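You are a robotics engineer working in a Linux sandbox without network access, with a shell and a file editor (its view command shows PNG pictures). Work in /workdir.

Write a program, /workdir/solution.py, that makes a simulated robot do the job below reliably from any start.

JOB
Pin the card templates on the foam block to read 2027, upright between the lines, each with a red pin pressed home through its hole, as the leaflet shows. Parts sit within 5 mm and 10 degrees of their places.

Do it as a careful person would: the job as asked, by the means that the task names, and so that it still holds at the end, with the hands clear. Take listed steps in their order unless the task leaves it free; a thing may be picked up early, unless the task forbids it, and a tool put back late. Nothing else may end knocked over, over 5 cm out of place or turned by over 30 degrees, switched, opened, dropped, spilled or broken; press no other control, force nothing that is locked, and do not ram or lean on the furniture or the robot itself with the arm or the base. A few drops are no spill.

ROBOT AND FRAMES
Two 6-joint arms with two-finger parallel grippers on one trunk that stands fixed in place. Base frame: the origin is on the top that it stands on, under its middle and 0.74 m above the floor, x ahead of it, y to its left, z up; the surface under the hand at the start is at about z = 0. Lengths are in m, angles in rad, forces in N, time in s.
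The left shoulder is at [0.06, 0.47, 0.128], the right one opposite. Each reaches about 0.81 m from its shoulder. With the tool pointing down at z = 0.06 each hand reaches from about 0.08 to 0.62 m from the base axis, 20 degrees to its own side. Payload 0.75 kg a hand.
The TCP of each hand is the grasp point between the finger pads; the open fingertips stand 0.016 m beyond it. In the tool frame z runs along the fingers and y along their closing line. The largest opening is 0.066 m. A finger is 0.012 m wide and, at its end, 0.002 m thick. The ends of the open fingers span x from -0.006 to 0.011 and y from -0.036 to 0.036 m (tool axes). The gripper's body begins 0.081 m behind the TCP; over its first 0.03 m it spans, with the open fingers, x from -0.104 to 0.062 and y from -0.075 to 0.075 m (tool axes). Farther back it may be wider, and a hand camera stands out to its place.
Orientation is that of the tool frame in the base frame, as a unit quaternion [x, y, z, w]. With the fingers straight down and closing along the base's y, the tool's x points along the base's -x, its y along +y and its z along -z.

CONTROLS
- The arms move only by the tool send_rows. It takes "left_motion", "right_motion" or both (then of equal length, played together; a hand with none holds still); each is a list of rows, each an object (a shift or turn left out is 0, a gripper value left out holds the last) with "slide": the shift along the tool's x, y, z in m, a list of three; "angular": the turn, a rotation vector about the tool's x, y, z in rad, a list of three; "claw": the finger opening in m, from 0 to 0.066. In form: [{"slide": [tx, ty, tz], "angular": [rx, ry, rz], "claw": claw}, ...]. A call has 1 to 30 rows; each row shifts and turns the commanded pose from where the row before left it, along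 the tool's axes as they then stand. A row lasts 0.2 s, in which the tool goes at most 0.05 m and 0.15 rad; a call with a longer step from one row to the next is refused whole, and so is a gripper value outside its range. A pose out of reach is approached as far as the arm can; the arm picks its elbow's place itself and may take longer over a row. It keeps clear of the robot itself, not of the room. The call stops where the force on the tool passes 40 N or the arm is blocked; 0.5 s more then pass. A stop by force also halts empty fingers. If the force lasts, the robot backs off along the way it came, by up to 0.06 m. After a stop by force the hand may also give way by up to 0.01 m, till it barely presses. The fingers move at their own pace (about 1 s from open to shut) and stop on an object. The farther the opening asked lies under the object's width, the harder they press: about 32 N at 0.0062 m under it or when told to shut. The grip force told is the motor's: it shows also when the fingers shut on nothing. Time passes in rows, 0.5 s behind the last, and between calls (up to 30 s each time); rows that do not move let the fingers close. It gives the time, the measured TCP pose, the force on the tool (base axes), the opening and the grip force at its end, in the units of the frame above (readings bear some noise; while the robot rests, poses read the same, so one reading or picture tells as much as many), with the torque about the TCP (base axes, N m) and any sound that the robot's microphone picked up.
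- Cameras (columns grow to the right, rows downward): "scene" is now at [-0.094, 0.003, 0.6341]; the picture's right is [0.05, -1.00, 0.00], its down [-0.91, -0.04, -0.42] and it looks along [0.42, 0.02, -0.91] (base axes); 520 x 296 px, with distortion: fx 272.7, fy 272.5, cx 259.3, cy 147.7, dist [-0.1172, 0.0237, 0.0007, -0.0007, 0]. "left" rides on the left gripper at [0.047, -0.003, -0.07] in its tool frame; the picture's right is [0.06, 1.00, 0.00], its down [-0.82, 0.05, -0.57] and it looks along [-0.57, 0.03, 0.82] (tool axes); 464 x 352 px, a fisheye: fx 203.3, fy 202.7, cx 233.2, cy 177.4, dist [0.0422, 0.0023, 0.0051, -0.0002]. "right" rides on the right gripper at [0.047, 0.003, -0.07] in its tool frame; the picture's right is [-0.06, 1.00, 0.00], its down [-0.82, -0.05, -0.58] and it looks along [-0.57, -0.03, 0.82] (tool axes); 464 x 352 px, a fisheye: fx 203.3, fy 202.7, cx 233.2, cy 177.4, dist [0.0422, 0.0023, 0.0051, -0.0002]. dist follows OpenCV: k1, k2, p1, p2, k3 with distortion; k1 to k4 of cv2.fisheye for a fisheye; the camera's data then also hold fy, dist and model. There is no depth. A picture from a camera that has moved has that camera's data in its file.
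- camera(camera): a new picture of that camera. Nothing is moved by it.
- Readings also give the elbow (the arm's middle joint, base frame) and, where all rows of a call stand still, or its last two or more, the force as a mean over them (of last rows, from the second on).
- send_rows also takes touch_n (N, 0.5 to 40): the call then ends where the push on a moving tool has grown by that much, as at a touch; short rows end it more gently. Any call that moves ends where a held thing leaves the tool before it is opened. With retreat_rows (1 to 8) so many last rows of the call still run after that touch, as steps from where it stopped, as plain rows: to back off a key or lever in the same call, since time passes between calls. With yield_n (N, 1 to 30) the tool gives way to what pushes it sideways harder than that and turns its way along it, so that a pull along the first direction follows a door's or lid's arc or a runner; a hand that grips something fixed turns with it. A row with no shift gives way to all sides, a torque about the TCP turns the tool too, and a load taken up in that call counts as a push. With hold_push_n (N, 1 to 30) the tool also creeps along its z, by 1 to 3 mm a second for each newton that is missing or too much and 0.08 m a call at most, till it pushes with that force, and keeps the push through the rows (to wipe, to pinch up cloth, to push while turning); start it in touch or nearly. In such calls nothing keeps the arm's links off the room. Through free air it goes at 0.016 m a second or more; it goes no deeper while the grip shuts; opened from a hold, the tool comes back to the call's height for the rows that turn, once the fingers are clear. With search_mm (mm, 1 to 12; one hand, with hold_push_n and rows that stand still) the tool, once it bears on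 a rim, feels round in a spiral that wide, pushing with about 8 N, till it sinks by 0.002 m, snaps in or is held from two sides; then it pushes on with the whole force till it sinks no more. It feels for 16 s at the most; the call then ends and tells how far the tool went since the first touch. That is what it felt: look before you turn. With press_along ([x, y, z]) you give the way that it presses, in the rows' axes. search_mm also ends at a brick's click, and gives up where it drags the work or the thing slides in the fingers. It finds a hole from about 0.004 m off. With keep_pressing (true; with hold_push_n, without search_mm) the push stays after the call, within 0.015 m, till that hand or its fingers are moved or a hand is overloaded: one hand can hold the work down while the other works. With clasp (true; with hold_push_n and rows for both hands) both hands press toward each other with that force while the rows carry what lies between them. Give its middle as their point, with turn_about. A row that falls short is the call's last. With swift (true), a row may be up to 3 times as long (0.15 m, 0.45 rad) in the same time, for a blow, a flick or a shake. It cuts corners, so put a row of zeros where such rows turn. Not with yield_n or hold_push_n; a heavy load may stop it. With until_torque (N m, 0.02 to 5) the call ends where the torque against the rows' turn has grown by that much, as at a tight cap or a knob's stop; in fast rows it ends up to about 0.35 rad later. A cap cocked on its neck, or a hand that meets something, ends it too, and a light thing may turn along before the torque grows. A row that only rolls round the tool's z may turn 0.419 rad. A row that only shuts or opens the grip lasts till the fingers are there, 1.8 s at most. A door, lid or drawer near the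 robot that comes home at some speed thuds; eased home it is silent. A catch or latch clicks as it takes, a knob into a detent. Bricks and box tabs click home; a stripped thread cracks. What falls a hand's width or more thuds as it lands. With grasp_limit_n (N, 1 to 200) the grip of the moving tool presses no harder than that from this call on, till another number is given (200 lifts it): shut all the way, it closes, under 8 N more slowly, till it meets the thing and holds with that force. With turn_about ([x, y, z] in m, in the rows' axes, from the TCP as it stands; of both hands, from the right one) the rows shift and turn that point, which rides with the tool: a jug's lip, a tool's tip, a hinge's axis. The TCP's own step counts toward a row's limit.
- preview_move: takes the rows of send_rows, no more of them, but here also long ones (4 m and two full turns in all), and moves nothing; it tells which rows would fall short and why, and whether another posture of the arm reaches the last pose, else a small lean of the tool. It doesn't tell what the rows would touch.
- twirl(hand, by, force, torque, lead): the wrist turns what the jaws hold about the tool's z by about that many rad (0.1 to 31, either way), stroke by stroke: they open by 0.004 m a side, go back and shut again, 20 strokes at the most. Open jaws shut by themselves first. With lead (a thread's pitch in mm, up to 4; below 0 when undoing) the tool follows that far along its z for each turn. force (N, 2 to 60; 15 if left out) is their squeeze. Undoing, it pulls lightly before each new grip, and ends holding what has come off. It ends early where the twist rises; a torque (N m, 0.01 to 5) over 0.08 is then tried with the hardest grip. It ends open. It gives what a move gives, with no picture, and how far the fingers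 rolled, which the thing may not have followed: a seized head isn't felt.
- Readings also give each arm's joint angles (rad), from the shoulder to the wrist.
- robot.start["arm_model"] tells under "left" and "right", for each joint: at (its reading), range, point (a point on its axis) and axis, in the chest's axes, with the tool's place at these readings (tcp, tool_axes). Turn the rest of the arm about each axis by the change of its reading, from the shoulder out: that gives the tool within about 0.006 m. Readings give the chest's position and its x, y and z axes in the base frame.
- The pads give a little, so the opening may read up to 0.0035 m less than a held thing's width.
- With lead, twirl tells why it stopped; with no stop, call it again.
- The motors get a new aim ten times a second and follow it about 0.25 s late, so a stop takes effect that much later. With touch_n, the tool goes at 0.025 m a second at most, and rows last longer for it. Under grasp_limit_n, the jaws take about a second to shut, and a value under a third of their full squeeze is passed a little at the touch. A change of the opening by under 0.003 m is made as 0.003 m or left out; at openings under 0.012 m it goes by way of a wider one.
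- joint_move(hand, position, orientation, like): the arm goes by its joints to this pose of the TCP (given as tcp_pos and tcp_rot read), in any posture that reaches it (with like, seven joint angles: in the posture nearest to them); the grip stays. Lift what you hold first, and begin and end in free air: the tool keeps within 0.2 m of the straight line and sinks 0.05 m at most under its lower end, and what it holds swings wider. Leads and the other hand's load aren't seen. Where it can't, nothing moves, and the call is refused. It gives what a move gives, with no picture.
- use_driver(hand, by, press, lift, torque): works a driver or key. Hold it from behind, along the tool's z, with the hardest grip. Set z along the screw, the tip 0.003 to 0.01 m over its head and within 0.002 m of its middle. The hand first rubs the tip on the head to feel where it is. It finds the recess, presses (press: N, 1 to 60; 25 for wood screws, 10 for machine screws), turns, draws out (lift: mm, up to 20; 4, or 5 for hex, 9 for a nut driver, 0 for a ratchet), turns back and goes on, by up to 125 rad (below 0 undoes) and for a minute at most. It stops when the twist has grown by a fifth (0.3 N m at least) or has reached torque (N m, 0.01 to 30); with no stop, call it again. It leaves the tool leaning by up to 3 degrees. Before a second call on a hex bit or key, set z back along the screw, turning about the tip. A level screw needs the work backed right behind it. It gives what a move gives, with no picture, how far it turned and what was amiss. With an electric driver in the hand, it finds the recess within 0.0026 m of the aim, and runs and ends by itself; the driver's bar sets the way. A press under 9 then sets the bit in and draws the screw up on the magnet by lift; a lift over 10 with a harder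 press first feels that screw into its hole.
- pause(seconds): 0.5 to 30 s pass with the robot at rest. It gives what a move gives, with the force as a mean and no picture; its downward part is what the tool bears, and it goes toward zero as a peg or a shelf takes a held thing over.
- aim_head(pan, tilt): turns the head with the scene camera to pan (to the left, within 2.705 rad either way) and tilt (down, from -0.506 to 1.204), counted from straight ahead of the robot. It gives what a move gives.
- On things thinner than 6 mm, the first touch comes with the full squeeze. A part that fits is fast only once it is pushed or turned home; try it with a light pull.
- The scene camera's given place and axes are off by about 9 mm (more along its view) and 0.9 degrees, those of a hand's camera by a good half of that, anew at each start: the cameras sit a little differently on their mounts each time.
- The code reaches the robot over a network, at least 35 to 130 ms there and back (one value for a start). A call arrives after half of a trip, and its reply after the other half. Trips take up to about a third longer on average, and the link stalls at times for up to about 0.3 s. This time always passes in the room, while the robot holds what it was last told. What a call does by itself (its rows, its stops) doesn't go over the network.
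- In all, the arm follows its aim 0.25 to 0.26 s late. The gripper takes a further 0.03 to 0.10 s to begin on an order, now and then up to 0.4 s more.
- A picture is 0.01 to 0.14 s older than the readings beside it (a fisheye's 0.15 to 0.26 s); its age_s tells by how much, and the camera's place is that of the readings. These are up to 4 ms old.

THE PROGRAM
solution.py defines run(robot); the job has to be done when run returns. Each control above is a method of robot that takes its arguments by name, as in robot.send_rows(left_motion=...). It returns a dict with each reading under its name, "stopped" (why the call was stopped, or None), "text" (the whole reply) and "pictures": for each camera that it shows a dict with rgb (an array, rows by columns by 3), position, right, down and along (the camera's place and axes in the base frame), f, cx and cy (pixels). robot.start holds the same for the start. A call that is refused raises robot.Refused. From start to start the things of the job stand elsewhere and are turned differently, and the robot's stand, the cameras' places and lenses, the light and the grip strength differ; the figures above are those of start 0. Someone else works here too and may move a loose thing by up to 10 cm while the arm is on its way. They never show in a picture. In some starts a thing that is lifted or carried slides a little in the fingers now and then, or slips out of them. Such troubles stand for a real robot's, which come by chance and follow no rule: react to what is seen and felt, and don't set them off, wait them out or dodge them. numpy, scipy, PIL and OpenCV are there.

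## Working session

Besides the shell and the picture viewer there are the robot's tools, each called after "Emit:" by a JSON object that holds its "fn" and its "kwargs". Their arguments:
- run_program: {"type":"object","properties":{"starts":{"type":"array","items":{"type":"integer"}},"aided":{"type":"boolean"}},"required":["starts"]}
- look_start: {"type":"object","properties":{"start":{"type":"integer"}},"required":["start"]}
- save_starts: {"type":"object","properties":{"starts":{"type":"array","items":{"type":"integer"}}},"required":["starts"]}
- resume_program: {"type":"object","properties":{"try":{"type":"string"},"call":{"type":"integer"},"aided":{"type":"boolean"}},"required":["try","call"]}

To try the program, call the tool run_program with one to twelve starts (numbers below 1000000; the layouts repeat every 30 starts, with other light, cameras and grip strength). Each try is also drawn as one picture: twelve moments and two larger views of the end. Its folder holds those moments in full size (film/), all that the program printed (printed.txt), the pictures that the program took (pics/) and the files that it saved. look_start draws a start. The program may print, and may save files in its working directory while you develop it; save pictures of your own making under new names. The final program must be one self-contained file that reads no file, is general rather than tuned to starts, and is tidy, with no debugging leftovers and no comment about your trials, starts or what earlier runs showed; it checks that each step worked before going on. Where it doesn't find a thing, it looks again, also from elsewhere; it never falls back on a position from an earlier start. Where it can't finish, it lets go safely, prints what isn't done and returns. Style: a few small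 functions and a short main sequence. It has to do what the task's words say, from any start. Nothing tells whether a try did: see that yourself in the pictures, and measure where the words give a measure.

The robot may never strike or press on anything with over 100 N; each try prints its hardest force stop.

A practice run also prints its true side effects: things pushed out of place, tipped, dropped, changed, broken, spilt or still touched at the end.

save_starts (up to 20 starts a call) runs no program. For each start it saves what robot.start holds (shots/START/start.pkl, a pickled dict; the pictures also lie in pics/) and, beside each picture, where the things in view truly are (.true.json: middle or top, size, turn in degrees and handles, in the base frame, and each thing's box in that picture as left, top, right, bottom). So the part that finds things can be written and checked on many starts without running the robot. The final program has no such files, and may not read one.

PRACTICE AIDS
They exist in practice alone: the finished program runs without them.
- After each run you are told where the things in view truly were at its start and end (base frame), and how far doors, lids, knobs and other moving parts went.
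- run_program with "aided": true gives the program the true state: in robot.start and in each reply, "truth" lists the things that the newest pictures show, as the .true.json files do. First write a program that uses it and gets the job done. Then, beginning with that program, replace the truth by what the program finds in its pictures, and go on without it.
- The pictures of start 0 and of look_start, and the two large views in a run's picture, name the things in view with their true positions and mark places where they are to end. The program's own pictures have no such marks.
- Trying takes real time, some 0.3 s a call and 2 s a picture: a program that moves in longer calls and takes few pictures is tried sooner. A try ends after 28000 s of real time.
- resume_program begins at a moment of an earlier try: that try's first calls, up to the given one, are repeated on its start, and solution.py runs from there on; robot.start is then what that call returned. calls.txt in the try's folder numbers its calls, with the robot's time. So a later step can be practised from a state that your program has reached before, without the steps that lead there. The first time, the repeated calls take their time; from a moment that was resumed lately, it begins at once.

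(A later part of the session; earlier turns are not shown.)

View /workdir/v/a.png

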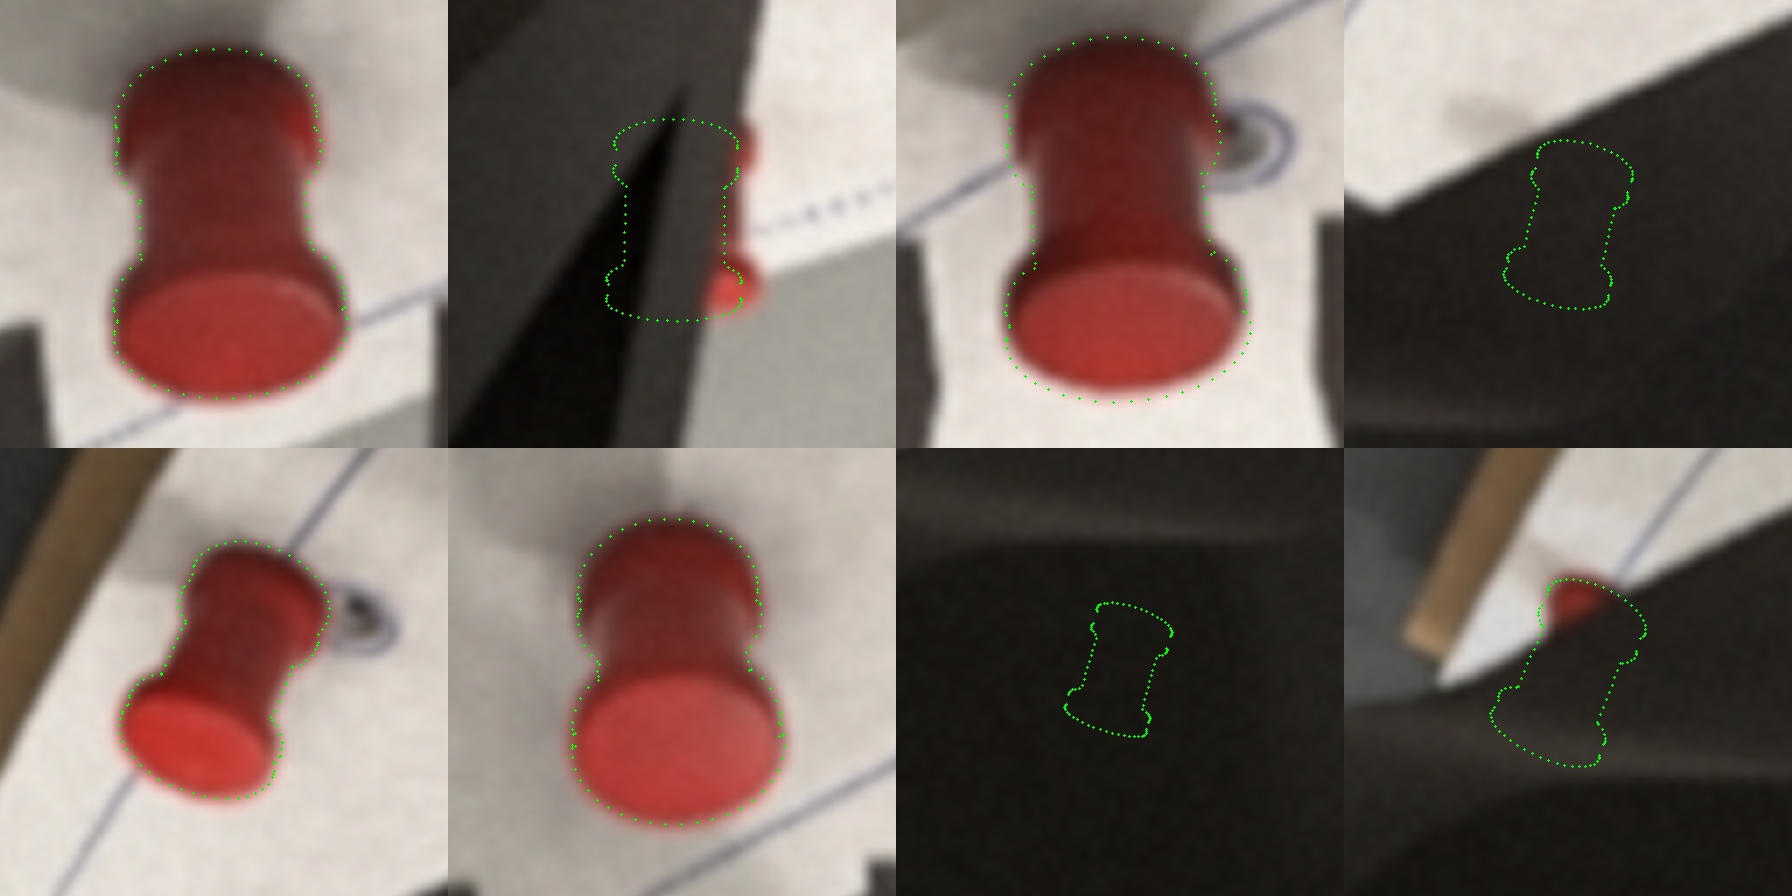

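```bash
cd /workdir; ls; cat mk.sh; wc -l src/*.py dev/*.py; cat src/p1_geom.py src/p2_shapes.py
```

```text
__pycache__
dev
mk.sh
pics
runs
shots
solution.py
src
start0
v
#!/bin/bash
# usage: mk.sh task_file [nohook]
cd /workdir
cat src/p1_geom.py src/p2_shapes.py src/p3_view.py src/p4_arm.py src/p5_find.py > dev/lib.py
if [ "$1" = final ]; then cat dev/lib.py src/p6*.py src/p7*.py src/p8*.py > solution.py; else cat dev/lib.py "$@" dev/hook.py > solution.py; fi
python3 -m py_compile solution.py
   73 src/p1_geom.py
  142 src/p2_shapes.py
  122 src/p3_view.py
  145 src/p4_arm.py
   37 src/p5_find.py
   11 dev/a1.py
    8 dev/a2.py
   36 dev/a3.py
   11 dev/a4.py
   51 dev/a5.py
   14 dev/a6.py
   53 dev/a7.py
   31 dev/a8.py
   31 dev/base.py
   33 dev/e1.py
   54 dev/hook.py
   23 dev/kin.py
  519 dev/lib.py
   19 dev/mont.py
   11 dev/plot.py
   11 dev/prev.py
   19 dev/replay.py
   14 dev/t1.py
   75 dev/vis0.py
   38 dev/x0.py
   41 dev/x1.py
   20 dev/x2.py
   47 dev/x3.py
 1689 total
"""Pin the card digits 2027 on the ruled foam block.

The left hand lays each card over its hole, the right hand presses a pin
through it. Things are measured by fitting their outlines to the pictures; the
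same fits tell how far each arm truly is from its readings.

Lengths are in mm. A pose is a 4x4 matrix; a twist is a turn (rad) and a shift.
"""
import cv2
import numpy as np
from scipy.linalg import block_diag
from scipy.ndimage import map_coordinates
from scipy.spatial.transform import Rotation

DEG = np.pi / 180
UP = np.array([0.0, 0.0, 1.0])


class Trouble(Exception):
    """A step that did not work."""


# ---------------------------------------------------------------- poses

def frame(position=(0, 0, 0), turn=(0, 0, 0)):
    pose = np.eye(4)
    pose[:3, :3] = cv2.Rodrigues(np.array(turn, float))[0]
    pose[:3, 3] = position
    return pose


def yawed(position, yaw):
    return frame(position, UP * yaw)


def placed(pose, points):
    return np.asarray(points, float) @ pose[:3, :3].T + pose[:3, 3]


def inverse(pose):
    return np.linalg.inv(pose)


def shifted(pose, shift):
    return frame(shift) @ pose


def twisted(pose, twist):
    """The pose turned about its own origin and shifted, both in base axes."""
    return frame(pose[:3, 3] + twist[3:], twist[:3]) @ frame(-pose[:3, 3]) @ pose


def twist_between(start, end):
    turn = Rotation.from_matrix(end[:3, :3] @ start[:3, :3].T).as_rotvec()
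    return np.r_[turn, end[:3, 3] - start[:3, 3]]


def yaw_of(pose):
    return np.arctan2(pose[1, 0], pose[0, 0])


def tilt_of(pose):
    return np.arccos(np.clip(pose[2, 2], -1, 1))


def unit(vectors):
    return vectors / (np.linalg.norm(vectors, axis=-1, keepdims=True) + 1e-12)


def spread(tilt, yaw, side, height):
    """How unsure a pose is, in degrees and mm."""
    return np.array([tilt * DEG, tilt * DEG, yaw * DEG, side, side, height])


# ---------------------------------------------------------------- the kit

BOARD_Z, REST_Z, HOLDER_Z, FOAM_Z = 11.0, 18.0, 26.0, 53.0
CARD_THICKNESS, STROKE = 2.0, 7.0
NEEDLE, PIN_LENGTH, PIN_RADIUS = 13.0, 32.0, 6.5


def line_points(start, end, count):
    """Points along a straight edge, each with the edge's direction."""
    start, end = np.array(start, float), np.array(end, float)
    points = start + np.linspace(0.08, 0.92, count)[:, None] * (end - start)
    return np.c_[points, np.tile(unit(end - start), (count, 1))]


def ring_points(centre, radius, count):
    angle = np.arange(count) * 2 * np.pi / count
    out = np.c_[np.cos(angle), np.sin(angle), 0 * angle]
    return np.c_[centre + radius * out, np.cross(UP, out)]


def outward(edges, eye):
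    """Normals of edges that run anticlockwise round a thing, square to the sight lines."""
    return unit(np.cross(edges[:, :3] - eye, edges[:, 3:]))


class Foam:
    """The block, from the middle of its top: x up the digits, y to the left."""
    HALF, TOP, RADIUS, GRAIN = np.array([42.0, 132.0]), 0.0, 160, 3.0
    HOLES = np.array([[-6, 94.5, 0], [22, 31.5, 0], [-6, -31.5, 0], [0, -99.5, 0]])
    SLOTS = np.array([[0, 94.5, 0], [0, 31.5, 0], [0, -31.5, 0], [0, -94.5, 0]])

    def __init__(self):
        x, y = self.HALF
        corners = [(x, -y, 0), (x, y, 0), (-x, y, 0), (-x, -y, 0), (x, -y, 0)]
        self.rim = np.vstack([line_points(a, b, count) for a, b, count
                              in zip(corners, corners[1:], (60, 24, 60, 24))])
        self.lines = np.vstack([line_points((x, -145, 0), (x, 145, 0), 70) for x in (-30, 30)])
        self.rings = np.vstack([ring_points(hole, 4.05, 16) for hole in self.HOLES])

    def beyond(self, points):
        return (np.abs(points) - self.HALF).max(1)

    @staticmethod
    def colour(rgb):
        return rgb.min(axis=2)

    def outline(self, eye, reach):
        close = reach <= 2 and eye[2] < 160
        edges = np.vstack([self.rim, self.lines, self.rings][:3 if close else 2 if reach <= 5 else 1])
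        return edges[:, :3], outward(edges, eye), np.arange(len(edges)) >= len(self.rim)


class Card:
    """A digit, from the middle of its underside: a round-ended stroke along a path."""
    TOP, RADIUS, GRAIN = CARD_THICKNESS, 40, 1.0

    def __init__(self, name, path, hole):
        self.name, self.path, self.hole = name, np.array(path, float), np.array(hole, float)
        grid = np.stack(np.meshgrid(np.arange(-32, 32), np.arange(-26, 26)), -1).reshape(-1, 2) + 0.01
        away = self.from_path(grid)
        near = np.abs(np.linalg.norm(away, axis=1) - STROKE) < 0.4
        normals = unit(away[near])
        points = grid[near] - away[near] + STROKE * normals
        free = np.linalg.norm(self.from_path(points + 2 * normals), axis=1) > STROKE + 1.7
        self.points, self.normals = (np.c_[a[free], np.zeros(free.sum())] for a in (points, normals))

    def from_path(self, points):
        """The vector to each point from the nearest point of the stroke's middle line."""
        start, step = self.path[:-1], np.diff(self.path, axis=0)
        away = points[:, None] - start
        away -= np.clip((away * step).sum(2) / (step * step).sum(1), 0, 1)[..., None] * step
        return away[np.arange(len(points)), np.linalg.norm(away, axis=2).argmin(1)]

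    def beyond(self, points):
        return np.linalg.norm(self.from_path(points), axis=1) - STROKE

    @staticmethod
    def colour(rgb):
        return rgb[..., 0] - rgb[..., 2]

    def outline(self, eye, reach):
        wall_shows = ((eye - self.points) * self.normals).sum(1) > 0
        points = self.points + np.where(wall_shows, 0.65, 1.0)[:, None] * CARD_THICKNESS * UP
        edges = np.c_[points, np.cross(UP, self.normals)]
        return points, outward(edges, eye), np.zeros(len(points), bool)


class Pin:
    """A push pin, from its point, z toward the head."""
    PROFILE = np.array([[13.0, 5.9], [15.0, 5.9], [17.0, 4.6], [28.4, 4.6], [28.5, 6.4], [32.0, 6.4]])

    def covers(self, eye, points):
        """Whether the sight lines through these points meet the head."""
        rays = points[:, None] + unit(points - eye)[:, None] * np.arange(-24, 24.1, 0.3)[:, None]
        radius = np.interp(rays[..., 2], *self.PROFILE.T, left=-1, right=-1)
        return (np.hypot(rays[..., 0], rays[..., 1]) < radius).any(1)

    @staticmethod
    def colour(rgb):
        return rgb[..., 0] - 1.3 * rgb[..., 1]

    def outline(self, eye, reach):
        edges = [ring_points(UP * height, radius, 40) for height, radius in self.PROFILE[[0, 1, 4, 5]]]
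        for (low, radius), (high, _) in self.PROFILE[[[0, 1], [2, 3], [4, 5]]]:
            swing = np.arccos(min(radius / (np.hypot(*eye[:2]) + 1e-9), 1))
            for angle in np.arctan2(eye[1], eye[0]) + np.array([swing, -swing]):
                foot = radius * np.array([np.cos(angle), np.sin(angle), 0])
                edges.append(line_points(foot + UP * low, foot + UP * high, int(high - low)))
        edges = np.vstack(edges)
        points, normals = edges[:, :3], outward(edges, eye)
        ahead, behind = (self.covers(eye, points + step * normals) for step in (0.35, -0.35))
        normals[ahead] *= -1
        keep = (ahead != behind) & ~self.covers(eye, points + 1.2 * normals)
        return points[keep], normals[keep], np.zeros(keep.sum(), bool)


class Fingers:
    """The fingertips' edges in the tool frame, as the hand's camera sees them."""
    CORNERS = np.array([[12.2, 7.7, 0.4], [8.84, 0.53, 16.8], [-0.87, 0, 15.6], [-7.6, 1.74, -4.25]])

    def __init__(self, opening):
        sides = [(self.CORNERS + [0, opening / 2, 0]) * [1, side, 1] for side in (1, -1)]
        self.edges = np.vstack([line_points(a, b, count) for c in (sides[0], sides[1][::-1])
                                for a, b, count in zip(c, c[1:], (14, 8, 14))])

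    @staticmethod
    def colour(rgb):
        return -np.minimum(rgb.max(axis=2), 150)

    def outline(self, eye, reach):
        return self.edges[:, :3], outward(self.edges, eye), np.zeros(len(self.edges), bool)


ROUND = np.linspace(0, 2 * np.pi, 41)
TWO = Card("2", [(13, 15), (19.4, 10.7), (21.8, 7.1), (22.6, -0.4), (20.8, -9.4), (17.5, -13.6),
                 (12.5, -15), (7.1, -13.4), (-22, 16), (-22, -16)], (-6, 0, 0))
NOUGHT = Card("0", np.c_[22 * np.cos(ROUND), 15.4 * np.sin(ROUND)], (22, 0, 0))
SEVEN = Card("7", [(22, 16), (22, -16), (-22, 6)], (0, -5, 0))
DIGITS = [TWO, NOUGHT, TWO, SEVEN]
FOAM, PIN = Foam(), Pin()
```

```bash
cd /workdir; cat src/p3_view.py src/p4_arm.py
```

```text
# ---------------------------------------------------------------- pictures

def sample(image, pixels):
    return map_coordinates(image, [pixels[..., 1], pixels[..., 0]], order=1, mode="nearest")


def picture_pose(picture):
    axes = np.array([picture["right"], picture["down"], picture["along"]], float).T
    return frame(1000 * np.array(picture["position"]), Rotation.from_matrix(axes).as_rotvec())


class Head:
    """The scene camera: its given pose, and what is known of the error in that."""

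    def __init__(self, picture):
        self.given = picture_pose(picture)
        self.error, self.cov = np.zeros(6), np.diag(spread(1, 1, 9, 15) ** 2)

    def camera(self, error):
        return twisted(self.given, error), np.eye(6)


class View:
    """A picture, with the head or arm that carries its camera."""

    def __init__(self, picture, owner):
        self.lens, self.owner, self.rgb = picture, owner, picture["rgb"].astype("float32")

    def pixels(self, points, camera=None):
        camera = self.owner.camera(self.owner.error)[0] if camera is None else camera
        x, y, z = np.moveaxis(placed(inverse(camera), points), -1, 0)
        k, radius = self.lens["dist"], np.hypot(x, y) + 1e-9
        if self.lens["model"] == "fisheye":
            angle = np.arctan2(radius, z)
            scale = angle * np.polyval([*k[::-1], 1], angle ** 2) / radius
            u, v = x * scale, y * scale
        else:
            x, y = x / z, y / z
            r2 = np.minimum(x * x + y * y, 2)
            scale = np.polyval([k[4], k[1], k[0], 1], r2)
            u = x * scale + 2 * k[2] * x * y + k[3] * (r2 + 2 * x * x)
            v = y * scale + 2 * k[3] * x * y + k[2] * (r2 + 2 * y * y)
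        return np.stack([self.lens["f"] * u + self.lens["cx"], self.lens["fy"] * v + self.lens["cy"]], -1)

    def within(self, pixels, margin=4):
        return ((pixels > margin) & (pixels < np.array(self.rgb.shape[1::-1]) - 1 - margin)).all(-1)

    def from_above(self, image, centre, half, step=1.0):
        """The image redrawn on the level plane through centre, with each cell's place."""
        x, y = np.meshgrid(*(np.arange(-h, h + 0.1, step) for h in half), indexing="ij")
        places = centre + np.stack([x, y, 0 * x], -1)
        return sample(image, self.pixels(places)), places

    def trace(self, shape, pose, camera, reach):
        """The shape's outline as it would show: points, normals, pixels, pixels per mm outward."""
        points, normals, is_line = shape.outline(placed(inverse(pose), camera[:3, 3]), reach)
        points, normals = placed(pose, points), normals @ pose[:3, :3].T
        pixels = self.pixels(points, camera)
        return points, normals, is_line, pixels, 10 * (self.pixels(points + 0.1 * normals, camera) - pixels)

    def find_edges(self, image, pixels, across, is_line, reach):
        """How far outward of each pixel the edge or dark line lies, and whether there is one."""
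        steps = np.arange(-reach - 2.5, reach + 2.6, 0.5)
        cut = sample(image, pixels[:, None] + steps[:, None] * unit(across)[:, None])
        edge = (cut[:, 1:-7] + cut[:, 2:-6] + cut[:, 3:-5] - cut[:, 5:-3] - cut[:, 6:-2] - cut[:, 7:-1]) / 3
        sides = cut[:, :-8], cut[:, 8:]
        line = (sides[0] + sides[1]) / 2 - cut[:, 4:-4]
        steps, response = steps[4:-4], np.where(is_line[:, None], line, edge)
        rows = np.arange(len(pixels))
        best = (response * (1 - 0.3 * (steps / reach) ** 2))[:, 1:-1].argmax(1) + 1
        a, b, c = (response[rows, best + i] for i in (-1, 0, 1))
        offset = steps[best] + 0.5 * np.clip((c - a) / np.maximum(2 * (2 * b - a - c), 1e-6), -1, 1)
        seen = self.within(pixels)
        strong = np.percentile(b[seen & ~is_line], 85) if (seen & ~is_line).any() else 0
        even = np.abs(sides[0] - sides[1])[rows, best] < 0.8 * b
        return offset, seen & np.where(is_line, even & (b > 8), b > max(0.3 * strong, 12))

    def fit(self, shape, guess, doubt, reaches=(6, 4, 2.5, 1.5, 1.5), least=0.35, held=False):
        """Fit a shape's outline and return its pose, or None if too little of it is there.

        The camera's error is refined in the same go, unless the thing moves with the camera.
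        """
        owner, image = self.owner, shape.colour(self.rgb)
        count = len(owner.error)
        prior = np.linalg.inv(block_diag(np.diag(doubt ** 2), owner.cov, [[0.2 ** 2]]))
        change = np.zeros(7 + count)
        for reach in reaches:
            pose = twisted(guess, change[:6])
            camera, basis = owner.camera(owner.error + change[6:-1])
            points, normals, is_line, pixels, across = self.trace(shape, pose, camera, reach)
            if self.within(pixels).sum() < 12:
                return None
            offset, found = self.find_edges(image, pixels, across, is_line, reach)
            by_pose, by_camera = (np.c_[np.cross(points - origin[:3, 3], normals), normals]
                                  * np.linalg.norm(across, axis=1)[:, None] for origin in (pose, camera))
            slope = np.c_[by_pose, -by_camera @ basis * (not held), ~is_line]
            wanted = offset + slope[:, :-1] @ change[:-1]
            for scale in np.linspace(0.6, 0.2, 5) * reach:
                weight = found / (1 + ((wanted - slope @ change) / scale) ** 2) / (0.35 * reach) ** 2
                information = prior + slope.T @ (slope * weight[:, None])
                change = np.linalg.solve(information, slope.T @ (weight * wanted))
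        self.match = (found & (np.abs(wanted - slope @ change) < 0.7)).sum() / self.within(pixels).sum()
        if self.match < least or change @ prior @ change > 60:
            return None
        owner.error = owner.error + change[6:-1]
        owner.cov = np.linalg.inv(information)[6:-1, 6:-1]
        return twisted(guess, change[:6])

    def slide(self, shape, guess, shifts, probe=2.5):
        """The guess, shifted to where the shape's outline has the most contrast."""
        camera, image = self.owner.camera(self.owner.error)[0], shape.colour(self.rgb)
        points, _, _, _, across = self.trace(shape, guess, camera, np.inf)
        pixels, step = self.pixels(points + shifts[:, None], camera), probe * unit(across)
        contrast = sample(image, pixels - step) - sample(image, pixels + step)
        return shifted(guess, shifts[np.clip(contrast, -50, 50).mean(1).argmax()])


def lattice(half, step):
    axes = [np.arange(-h, h + 0.01, s) for h, s in zip(half, step)]
    return np.stack(np.meshgrid(*axes), -1).reshape(-1, 3)


# ---------------------------------------------------------------- the arms

JOINTS = [0, 1, 3, 4, 5, 6]
DEAD_BAND = np.array([4.5, 10, 4.5, 0, 0, 0]) / 1000
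WAIST_LIMIT = 76.5 * DEG
JOINT_ERROR = np.array([1.2, 1.5, 1.5, 2.5, 2.5, 2.5]) * DEG


def rows_between(start, end):
    """The fewest rows that lead from one pose to the other."""
    step = twist_between(np.eye(4), inverse(start) @ end)
    count = int(max(np.linalg.norm(step[:3]) / 0.145, np.linalg.norm(step[3:]) / 48)) + 1
    turn, shift = step[:3] / count, step[3:] / count / 1000
    return [{"slide": placed(frame(turn=-i * turn), shift).tolist(), "angular": turn.tolist()}
            for i in range(count)]


class Arm:
    """One arm: its kinematics, its friction, and the error in its readings."""

    def __init__(self, robot, side):
        self.robot, self.side, self.reply = robot, side, robot.start
        self.sign = 1 if side == "left" else -1
        model, chest = robot.start["arm_model"][side], np.array(robot.start["chest position"])
        self.zero, self.limits = np.array(model["at"])[JOINTS], np.array(model["range"])[JOINTS]
        self.pivots = 1000 * (np.array(model["point"])[JOINTS] + chest)
        self.axes = unit(np.array(model["axis"])[JOINTS])
        self.tool = frame(1000 * (model["tcp"] + chest),
                          Rotation.from_matrix(np.transpose(model["tool_axes"])).as_rotvec())
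        self.joints = self.solve(self.read_pose(), self.zero)
        self.aim, self.heading = self.joints, np.zeros(6)
        self.mount = inverse(self.read_pose()) @ picture_pose(robot.start["pictures"][side])
        self.error, self.cov = np.zeros(9), np.diag(np.r_[JOINT_ERROR, 12, 12, 4] ** 2)
        self.looked_from = self.joints

    def read(self, name):
        return np.array(self.reply[f"{self.side}_{name}"])

    def read_pose(self):
        return frame(1000 * self.read("tcp_pos"), Rotation.from_quat(self.read("tcp_rot")).as_rotvec())

    @property
    def opening(self):
        return 1000 * float(self.read("opening"))

    def forward(self, joints, end=np.eye(4)):
        """The pose of something fixed to the tool, and its twist for each joint's turn."""
        chain, axes, pivots = np.eye(4), [], []
        for axis, pivot, angle in zip(self.axes, self.pivots, joints - self.zero):
            axes.append(chain[:3, :3] @ axis)
            pivots.append(placed(chain, pivot))
            chain = chain @ frame(pivot, axis * angle) @ frame(-pivot)
        pose = chain @ self.tool @ end
        return pose, np.c_[axes, np.cross(axes, pose[:3, 3] - pivots)].T

    def solve(self, goal, joints):
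        scale = np.r_[200, 200, 200, 1, 1, 1]
        for _ in range(40):
            pose, slope = self.forward(joints)
            miss, slope = twist_between(pose, goal) * scale, slope * scale[:, None]
            if np.abs(miss).max() < 0.005:
                return joints
            step = np.linalg.solve(slope.T @ slope + np.eye(6), slope.T @ miss)
            joints = joints + step / max(1, 2 * np.abs(step).max())
        raise Trouble(f"the {self.side} hand cannot reach there")

    def joints_for(self, goal):
        """The readings at which the tool truly has this pose, with the elbow up."""
        wrist = placed(goal, [0, 0, -200]) - self.pivots[1]
        waist = np.arctan2(-self.sign * wrist[1], wrist[0])
        roll = waist + self.sign * np.arctan2(-goal[0, 1], goal[1, 1])
        seed = np.array([waist, 0.3, 1.1, 0, 1.7, (roll + np.pi) % (2 * np.pi) - np.pi])
        return self.solve(shifted(goal, -self.error[6:]), seed) - self.error[:6]

    def room(self, goal):
        """How many mm the wrist is then from the limits of its reach; below 0 if beyond them."""
        try:
            joints = self.joints_for(goal)
        except Trouble:
            return -100
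        wrist = placed(self.forward(joints)[0], [0, 0, -200]) - self.pivots[1]
        stops = np.minimum(joints - self.limits[:, 0], self.limits[:, 1] - joints).min()
        return min(600 - np.linalg.norm(wrist), (WAIST_LIMIT - joints[0]) * np.hypot(*wrist[:2]), 200 * stops)

    def camera(self, error):
        pose, slope = self.forward(self.joints + error[:6], self.mount)
        return shifted(pose, error[6:]), np.c_[slope, np.eye(6)[:, 3:]]

    @property
    def pose(self):
        return shifted(self.forward(self.joints + self.error[:6])[0], self.error[6:])

    def look(self):
        moved = np.abs(self.joints - self.looked_from)
        drift = 0.002 + 0.02 * np.minimum(moved + 0.3 * moved.max(), 0.8)
        self.cov, self.looked_from = self.cov + np.diag(np.r_[drift, 0, 0, 0] ** 2), self.joints
        return View(self.robot.camera(camera=self.side)["pictures"][self.side], self)

    def send(self, aims, claw=None, **options):
        """Play the rows that lead through these joint aims; tell why it stopped, if it did."""
        poses = [self.forward(aim)[0] for aim in [self.aim, *aims]]
        rows = [row for start, end in zip(poses, poses[1:]) for row in rows_between(start, end)]
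        if claw is not None:
            rows[0]["claw"] = claw / 1000
        before = self.joints
        for first in range(0, len(rows), 30):
            self.reply = self.robot.send_rows(**{f"{self.side}_motion": rows[first:first + 30]}, **options)
            if self.reply["stopped"]:
                break
        self.joints, self.aim = self.solve(self.read_pose(), before), aims[-1]
        if self.reply["stopped"] or "short by" in self.reply["text"]:
            self.aim, self.heading = self.joints, np.zeros(6)
            return self.reply["stopped"] or "out of reach"

    def drive(self, way, speed=30, claw=None, still=1, **options):
        """Turn the joints by this much, first taking up the friction of those that turn back."""
        span = twist_between(self.forward(self.joints)[0], self.forward(self.joints + way)[0])
        count = int(max(np.linalg.norm(span[3:]), 320 * np.linalg.norm(way)) / speed) + 1
        heading = np.where(np.abs(way) > 0.002, np.sign(way), self.heading)
        start, self.heading = self.aim + (heading - self.heading) * DEAD_BAND, heading
        aims = [start + way * (i + 1) / count for i in range(count)]
        return self.send(aims + aims[-1:] * still, claw, **options)

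    def move(self, goal, speed=30, claw=None, **options):
        return self.drive(self.joints_for(goal) - self.joints, speed, claw, **options)

    def slide(self, shift, speed=3, **options):
        goal = shifted(self.forward(self.joints)[0], shift)
        return self.drive(self.solve(goal, self.joints) - self.joints, speed, **options)

    def slope(self):
        """The way up from the tool along which no big joint has to turn back on coming down."""
        outward = unit((placed(self.pose, [0, 0, -200]) - self.pivots[1]) * [1, 1, 0])
        return UP + 0.15 * (outward + np.cross(UP, outward))

    def descend(self, point, target, heights):
        """Bring a point of the tool down toward the target by stages, correcting at each."""
        for height in heights:
            miss = target + height * self.slope() - placed(self.pose, point)
            self.slide(miss)

    def grip(self, opening, force=200):
        self.send([self.aim] * 2, opening, grasp_limit_n=force)
```

```bash
cd /workdir; cat src/p5_find.py dev/hook.py dev/x0.py dev/x1.py dev/x3.py dev/replay.py
```

```text
# ---------------------------------------------------------------- finding things

def likely_poses(view, shape, centre, half, yaws, least=0.55):
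    """Where a flat shape may lie, level with centre and near it: (likeness, pose), best first."""
    step, radius = shape.GRAIN, shape.RADIUS // shape.GRAIN * shape.GRAIN
    image, places = view.from_above(shape.colour(view.rgb), centre + UP * shape.TOP, np.add(half, radius), step)
    cells = int(radius / step)
    grid = np.stack(np.mgrid[-cells:cells + 1, -cells:cells + 1], -1) * step
    beyond = shape.beyond(grid.reshape(-1, 2)).reshape(grid.shape[:2]).astype("float32") / step
    scores = []
    for yaw in yaws:
        turn = cv2.getRotationMatrix2D((cells, cells), yaw / DEG, 1)
        turned = cv2.warpAffine(beyond, turn, beyond.shape, borderValue=99)
        scores.append(cv2.matchTemplate(image, np.clip(0.5 - turned / 2, 0, 1), cv2.TM_CCOEFF_NORMED,
                                        mask=(turned < 6).astype("float32")))
    scores = np.nan_to_num(scores, posinf=0)
    best = scores.max(0)
    peaks = np.argwhere((best == cv2.dilate(best, np.ones((25, 25)))) & (best > least))
    found = [(best[i, j], yawed(places[i + cells, j + cells] - UP * shape.TOP, yaws[scores[:, i, j].argmax()]))
             for i, j in peaks]
    return sorted(found, key=lambda item: -item[0])


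def find_foam(view):
    for _, guess in likely_poses(view, FOAM, np.array([200, 0, FOAM_Z]), (150, 220), np.arange(-45, 46, 5) * DEG):
        pose = view.fit(FOAM, guess, spread(0.01, 3, 10, 0.01), (4, 2.5, 1.5, 1.5), least=0.5)
        if pose is not None:
            return pose


def red_spots(view, centre, half):
    """The places, level with centre, of red patches of about a pin's size."""
    image, places = view.from_above(view.rgb[..., 0] - 1.7 * view.rgb[..., 1], centre, half)
    count, labels, stats, middles = cv2.connectedComponentsWithStats((image > 20).astype("uint8"))
    return [places[labels == i].mean(0) for i in range(1, count) if 40 < stats[i, cv2.CC_STAT_AREA] < 900]


# ---- dev hooks
import re, pickle, time, copy, os
np.set_printoptions(precision=1, suppress=True, linewidth=200)
LOG=[]
def show(p):
    if p is None: return 'None'
    e=Rotation.from_matrix(p[:3,:3]).as_euler('xyz',degrees=True)
    return '(%.1f %.1f %.1f | %.1f %.1f %.1f)'%(*p[:3,3],*e)
def sname(s): return getattr(s,'name',type(s).__name__)
def overlay(view,shape,pose,col):
    if not hasattr(view,'im'): view.im=cv2.resize(view.lens['rgb'][...,::-1],None,fx=2,fy=2,interpolation=cv2.INTER_CUBIC)
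    px=view.trace(shape,pose,view.owner.camera(view.owner.error)[0],1.5)[3]
    for u in np.round((px+0.5)*2-0.5).astype(int):
        if 0<=u[0]<view.im.shape[1] and 0<=u[1]<view.im.shape[0]: view.im[u[1],u[0]]=col
_vinit=View.__init__
def vinit(s,p,o):
    _vinit(s,p,o); s.n=len(LOG); st={k:copy.deepcopy(v) for k,v in o.__dict__.items() if k!='robot' and k!='reply'}
    LOG.append(dict(pic=p,state=st,fits=[],truth=TRUTH[0],reply={k:v for k,v in getattr(o,'reply',{}).items() if k not in('pictures','truth','arm_model')}))
View.__init__=vinit
_fit=View.fit
def fit(s,shape,guess,doubt,*a,**k):
    s.match=0; before=s.owner.camera(s.owner.error)[0]; r=_fit(s,shape,guess,doubt,*a,**k)
    LOG[s.n]['fits'].append((sname(shape),guess,doubt,a,k,r))
    d=twist_between(before,s.owner.camera(s.owner.error)[0])
    if VERB[0] or r is not None: print('  v%d %s m=%.2f %s cam %s %s'%(s.n,sname(shape),s.match,show(r) if r is not None else 'NONE '+show(guess),d[:3]/DEG,d[3:]))
    overlay(s,shape,guess if r is None else r,(255,0,255) if r is None else (0,255,0)); cv2.imwrite('v%03d.jpg'%s.n,s.im,[1,92])
    return r
View.fit=fit
TRUTH=[None]; VERB=[1]
class Spy:
    def __init__(s,robot): s.r=robot; s.start=robot.start; s.Refused=robot.Refused; TRUTH[0]=robot.start.get('truth'); s.n=0
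    def __getattr__(s,name):
        def call(**k):
            r=getattr(s.r,name)(**k); s.n+=1
            if name=='camera': TRUTH[0]=r.get('truth')
            t=' '.join(l for l in r['text'].split('\n') if not re.match(r"(clock|chest|head pan|(left|right)_|(left|right) joints allow)",l)).strip()
            if r.get('stopped') or (t and name=='send_rows'): print('  #%d'%s.n,r.get('stopped'),'|',t[:300])
            return r
        return call
def truth(*names):
    for t in TRUTH[0] or []:
        if any(n in t['name'] for n in names): print('     true',t['name'],np.array(t['centre'])*1000,t['yaw'],t['tilt'])
SENDS=[]
_send=Arm.send
def send(s,aims,*a,**k):
    r=_send(s,aims,*a,**k); SENDS.append(dict(side=s.side,n=s.robot.n,aim=aims[-1],joints=s.joints,read=s.read('joint angles')[JOINTS],F=s.read('ft_force'),M=s.read('moment'),pose=s.pose,stopped=r,opening=s.opening)); return r
Arm.send=send
_run=run
def run(robot):
    t=time.process_time()
    try: _run(Spy(robot))
    finally:
        pickle.dump(LOG,open('log.pkl','wb')); pickle.dump(SENDS,open('sends.pkl','wb')); print('cpu',round(time.process_time()-t),'views',len(LOG))

FINGERTIP = np.array([8.8, 0, 16.5])
def tool_at(tip, heading, lean, roll=0):
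    """The tool with its fingertips' low corner at tip, leaning toward heading, camera underneath."""
    return (yawed(tip, heading * DEG) @ frame(turn=(roll * DEG, 0, 0)) @ frame(turn=(0, lean * DEG, 0))
            @ frame(turn=(np.pi, 0, 0)) @ frame(-FINGERTIP))

def park(arm):
    arm.move(tool_at((250, 340 * arm.sign, 170), 0, 0), speed=40, claw=66)

def calibrate(arm, views):
    view = views[-1]
    brightest = View(dict(view.lens, rgb=np.max([v.lens['rgb'] for v in views], axis=0)), arm)
    shape = Fingers(arm.opening)
    shifts = lattice((12, 12, 24), (1.2, 1.2, 2)) @ arm.camera(arm.error)[0][:3, :3].T
    seen = brightest.fit(shape, brightest.slide(shape, arm.pose, shifts), spread(0.3, 0.3, 5, 5), (3, 2, 1.5, 1.5), 0.6, held=True)
    old = arm.mount
    arm.mount = inverse(seen) @ arm.pose @ arm.mount
    print('mount', twist_between(old, arm.mount)[3:], twist_between(old, arm.mount)[:3] / DEG)

def orient(arm, foam):
    arm.move(foam @ tool_at((50, 90 * arm.sign, 70), 0, 10), speed=40)
    view = arm.look()
    calibrate(arm, [View(arm.robot.start['pictures'][arm.side], arm), view])
    guess = view.slide(FOAM, foam, lattice((45, 45, 30), (3, 3, 10)), 5)
    arm.error[6:] -= 0 
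    view.fit(FOAM, foam, spread(.001, .001, .01, .01), (30, 25, 16, 10, 5, 3, 2, 1.5))
    print('err', arm.error[:6] / DEG, arm.error[6:])

def begin(robot):
    left, right = Arm(robot, 'left'), Arm(robot, 'right')
    for arm in (left, right):
        arm.move(shifted(arm.pose, (-80, 230 * arm.sign, 0)), speed=40); park(arm)
    robot.aim_head(pan=0, tilt=1.05)
    p = robot.camera(camera='scene')['pictures']['scene']; scene = View(p, Head(p))
    foam = find_foam(scene); truth('foam')
    return left, right, scene, foam
FIXED = spread(.001, .001, .01, .01)
GR = {'2': ((12.7, 0), 0, 44), '0': ((0, 0), 0, 44.8), '7': ((22, 13), 90, 14)}
def run(robot):
    left, right, scene, foam = begin(robot); arm = left
    c = placed(foam, [50, 200, 0]); c[2] = REST_Z
    found = {s.name: [p for _, p in likely_poses(scene, s, c, (130, 120), np.arange(-84, 85, 12) * DEG, 0.8)] for s in (TWO, NOUGHT, SEVEN)}
    orient(arm, foam)
    for k, card in enumerate(DIGITS):
        pose = found[card.name].pop(0); (gx, gy), heading, width = GR[card.name]
        lean, roll, force = [(15, 0, 4), (18, 0, 8), (22, 0, 25), (30, 6, 8)][k]
        out = yawed((gx, gy, 0), heading * DEG)
        grip = out @ tool_at((2, 0, -3 if k < 3 else -1.5), 0, lean, roll)
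        slot = foam @ frame(FOAM.SLOTS[k])
        print('CARD', card.name, 'room', arm.room(pose @ grip), arm.room(slot @ grip))
        arm.move(shifted(pose @ grip, UP * 85), speed=40, claw=width + 14)
        for h, doubt in ((40, spread(.1, 5, 6, .1)), (10, spread(.1, 1, 1, .1)), (0, spread(.1, 1, 1, .1))):
            arm.move(shifted(pose @ grip, UP * h), speed=20 if h else 5)
            if h < 20: arm.settle(shifted(pose @ grip, UP * h), within=0.8)
            pose = arm.look().fit(card, pose, doubt, (10, 6, 4, 2.5, 1.5, 1.5))
        print(' miss', twist_between(pose @ grip, arm.pose)[3:])
        arm.settle(pose @ grip, within=1)
        held = inverse(arm.pose) @ pose
        arm.grip(0, force); print(' grip', arm.opening, arm.read('grasp_force'))
        arm.move(shifted(arm.pose, UP * 15), speed=8)
        seen = arm.look().fit(card, arm.pose @ held, spread(3, 3, 2, 1), held=True); print(' grip', arm.opening, arm.read('grasp_force')); truth('card')
        if seen is None: break
        print(' inhand shift', show(inverse(held) @ inverse(arm.pose) @ seen)); held = inverse(arm.pose) @ seen
        arm.move(shifted(arm.pose, UP * 60), speed=25)
        arm.move(shifted(slot @ inverse(held), UP * 45), speed=30)
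        for h in (20, 8):
            arm.move(shifted(slot @ inverse(held), UP * h), speed=10)
            view = arm.look(); view.fit(FOAM, foam, FIXED, (10, 6, 4, 2.5, 2, 1.5), 0.2)
            seen = view.fit(card, arm.pose @ held, spread(2, 2, 1, 1), held=True)
            print(' inhand shift', show(inverse(held) @ inverse(arm.pose) @ seen)); held = inverse(arm.pose) @ seen
        goal = slot @ inverse(held); goal = shifted(goal, UP * (FOAM_Z + 0.7 + (abs(roll) > 0) - placed(goal, FINGERTIP)[2]))
        arm.settle(goal); print(' card at', show(inverse(slot) @ arm.pose @ held))
        arm.grip(width + 6)
        arm.move(shifted(arm.pose, UP * 25), speed=8)
        view = arm.look(); view.fit(FOAM, foam, FIXED, (6, 4, 2.5, 2, 1.5), 0.2)
        seen = view.fit(card, slot, spread(.1, 4, 3, .1)); print(' RESULT', show(inverse(slot) @ seen)); truth('card')
        arm.move(shifted(arm.pose, UP * 25))
    park(arm)
def run(robot):
    left, right, scene, foam = begin(robot); arm = right
    c = placed(foam, [50, -200, 0]); c[2] = 38
    spots = sorted(red_spots(scene, c, (130, 130)), key=lambda p: p[1])
    orient(arm, foam)
    for k, (hb, off, lean) in enumerate([(20, 0, 30), (15, 0, 30), (23, 1.5, 25), (20, 3, 15)]):
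        pin = frame((*spots[k][:2], 13.5))
        grip = yawed((0,0,0), -30 * DEG) @ tool_at((0 if lean > 20 else 3, 0, hb), 0, lean)
        print('PIN', k, 'room', arm.room(pin @ grip))
        arm.move(shifted(pin @ grip, UP * 80), speed=40, claw=24)
        for h, doubt in ((45, spread(1, .01, 3, .5)), (22, spread(1, .01, 1, .5))):
            arm.move(shifted(pin @ grip, arm.slope() * h), speed=10, still=2)
            pin = arm.look().fit(PIN, pin, doubt, (5, 4, 2.5, 1.5, 1.5)); pin = frame(pin[:3, 3])
        arm.descend(FINGERTIP, placed(pin @ grip, FINGERTIP), (12, 5, 0))
        pin = arm.look().fit(PIN, pin, spread(1, .01, 1, .5), (3, 2.5, 1.5, 1.5))
        print(' miss', twist_between(pin @ grip, arm.pose)[3:])
        held = inverse(arm.pose) @ pin
        def check(tag):
            nonlocal held
            view = arm.look()
            if tag != 'lift': view.fit(FOAM, foam, FIXED, (10, 6, 4, 2.5, 2, 1.5), 0.2)
            seen = view.fit(PIN, arm.pose @ held, spread(4, .01, 2, 2), held=True)
            if seen is not None:
                new = inverse(arm.pose) @ seen; print(' ', tag, 'inhand', show(inverse(held) @ new), 'open', arm.opening, arm.read('grasp_force')); held = new
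            return seen
        arm.grip(0, 200); check('lift')
        arm.slide(UP * 25, 3); print(' F', arm.read('ft_force')); check('lift')
        arm.slide(UP * 40, 20)
        hole = placed(foam, FOAM.HOLES[k]) + [off, 0, 0]
        goal = yawed(hole, -35 * DEG) @ tool_at((0 if lean > 20 else 3, 0, hb), 0, lean); print(' room', arm.room(goal))
        arm.move(shifted(goal, arm.slope() * 35), speed=30, still=2); check('far')
        for h in (18, 8, 4):
            arm.descend(held[:3, 3], hole, (h,)); check('near')
        arm.descend(held[:3, 3], hole, (2, 0, -2))
        for i in range(14):
            p = arm.forward(arm.aim)[0]; a = [arm.solve(shifted(p, -UP * (j + 1) * 1.5), arm.aim) for j in range(3)]
            stop = arm.send(a + a[-1:])
            print('  push', i, placed(arm.pose, held[:3, 3]) - hole, arm.read('ft_force'), stop)
            if i in (3, 7): check('push')
            if stop or arm.read('ft_force')[2] > 24: break
        check('pushed'); truth('pin')
        arm.send([arm.joints] * 3); arm.heading = np.zeros(6); print('  relax', placed(arm.pose, held[:3, 3]) - hole, arm.read('ft_force'))
        arm.grip(22); arm.slide(UP * 30, 6)
        view = arm.look(); view.fit(FOAM, foam, FIXED, (6, 4, 2.5, 2, 1.5), 0.2)
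        seen = view.fit(PIN, frame(hole - UP * 12), spread(3, .01, 2, 4)); truth('pin')
        arm.slide(UP * 20, 10)
    park(arm)
import sys,pickle,glob,copy; sys.path.insert(0,'/workdir/dev')
from lib import *
from mont import mont
np.set_printoptions(precision=2,suppress=True,linewidth=200)
FIXED=spread(.001,.001,.01,.01)
def load(run): return pickle.load(open(glob.glob('/workdir/runs/%03d_*'%run)[0]+'/log.pkl','rb'))
def view(L,i):
    st=L[i]['state']; o=object.__new__(Head if 'given' in st else Arm); o.__dict__.update(copy.deepcopy(st)); o.reply=L[i]['reply']
    return View(L[i]['pic'],o)
def show(p):
    if p is None: return 'None'
    return '(%.1f %.1f %.1f | %.1f %.1f %.1f)'%(*p[:3,3],*Rotation.from_matrix(p[:3,:3]).as_euler('xyz',degrees=True))
def crop(v,items,half=36,s=6,centre=None):
    cam=v.owner.camera(v.owner.error)[0]; px=[v.trace(sh,p,cam,1.5)[3] for sh,p in items]
    c=np.round(px[0].mean(0) if centre is None else centre).astype(int)-half
    im=cv2.warpAffine(v.lens['rgb'][...,::-1].copy(),np.array([[s,0,-c[0]*s],[0,s,-c[1]*s]],float),(2*half*s,)*2,flags=cv2.INTER_CUBIC)
    for q,col in zip(px,[(0,255,0),(255,255,0),(255,0,255)]):
        for u in np.round((q-c)*s).astype(int): cv2.circle(im,tuple(u.tolist()),1 if s>3 else 0,col,-1)
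    return im
```

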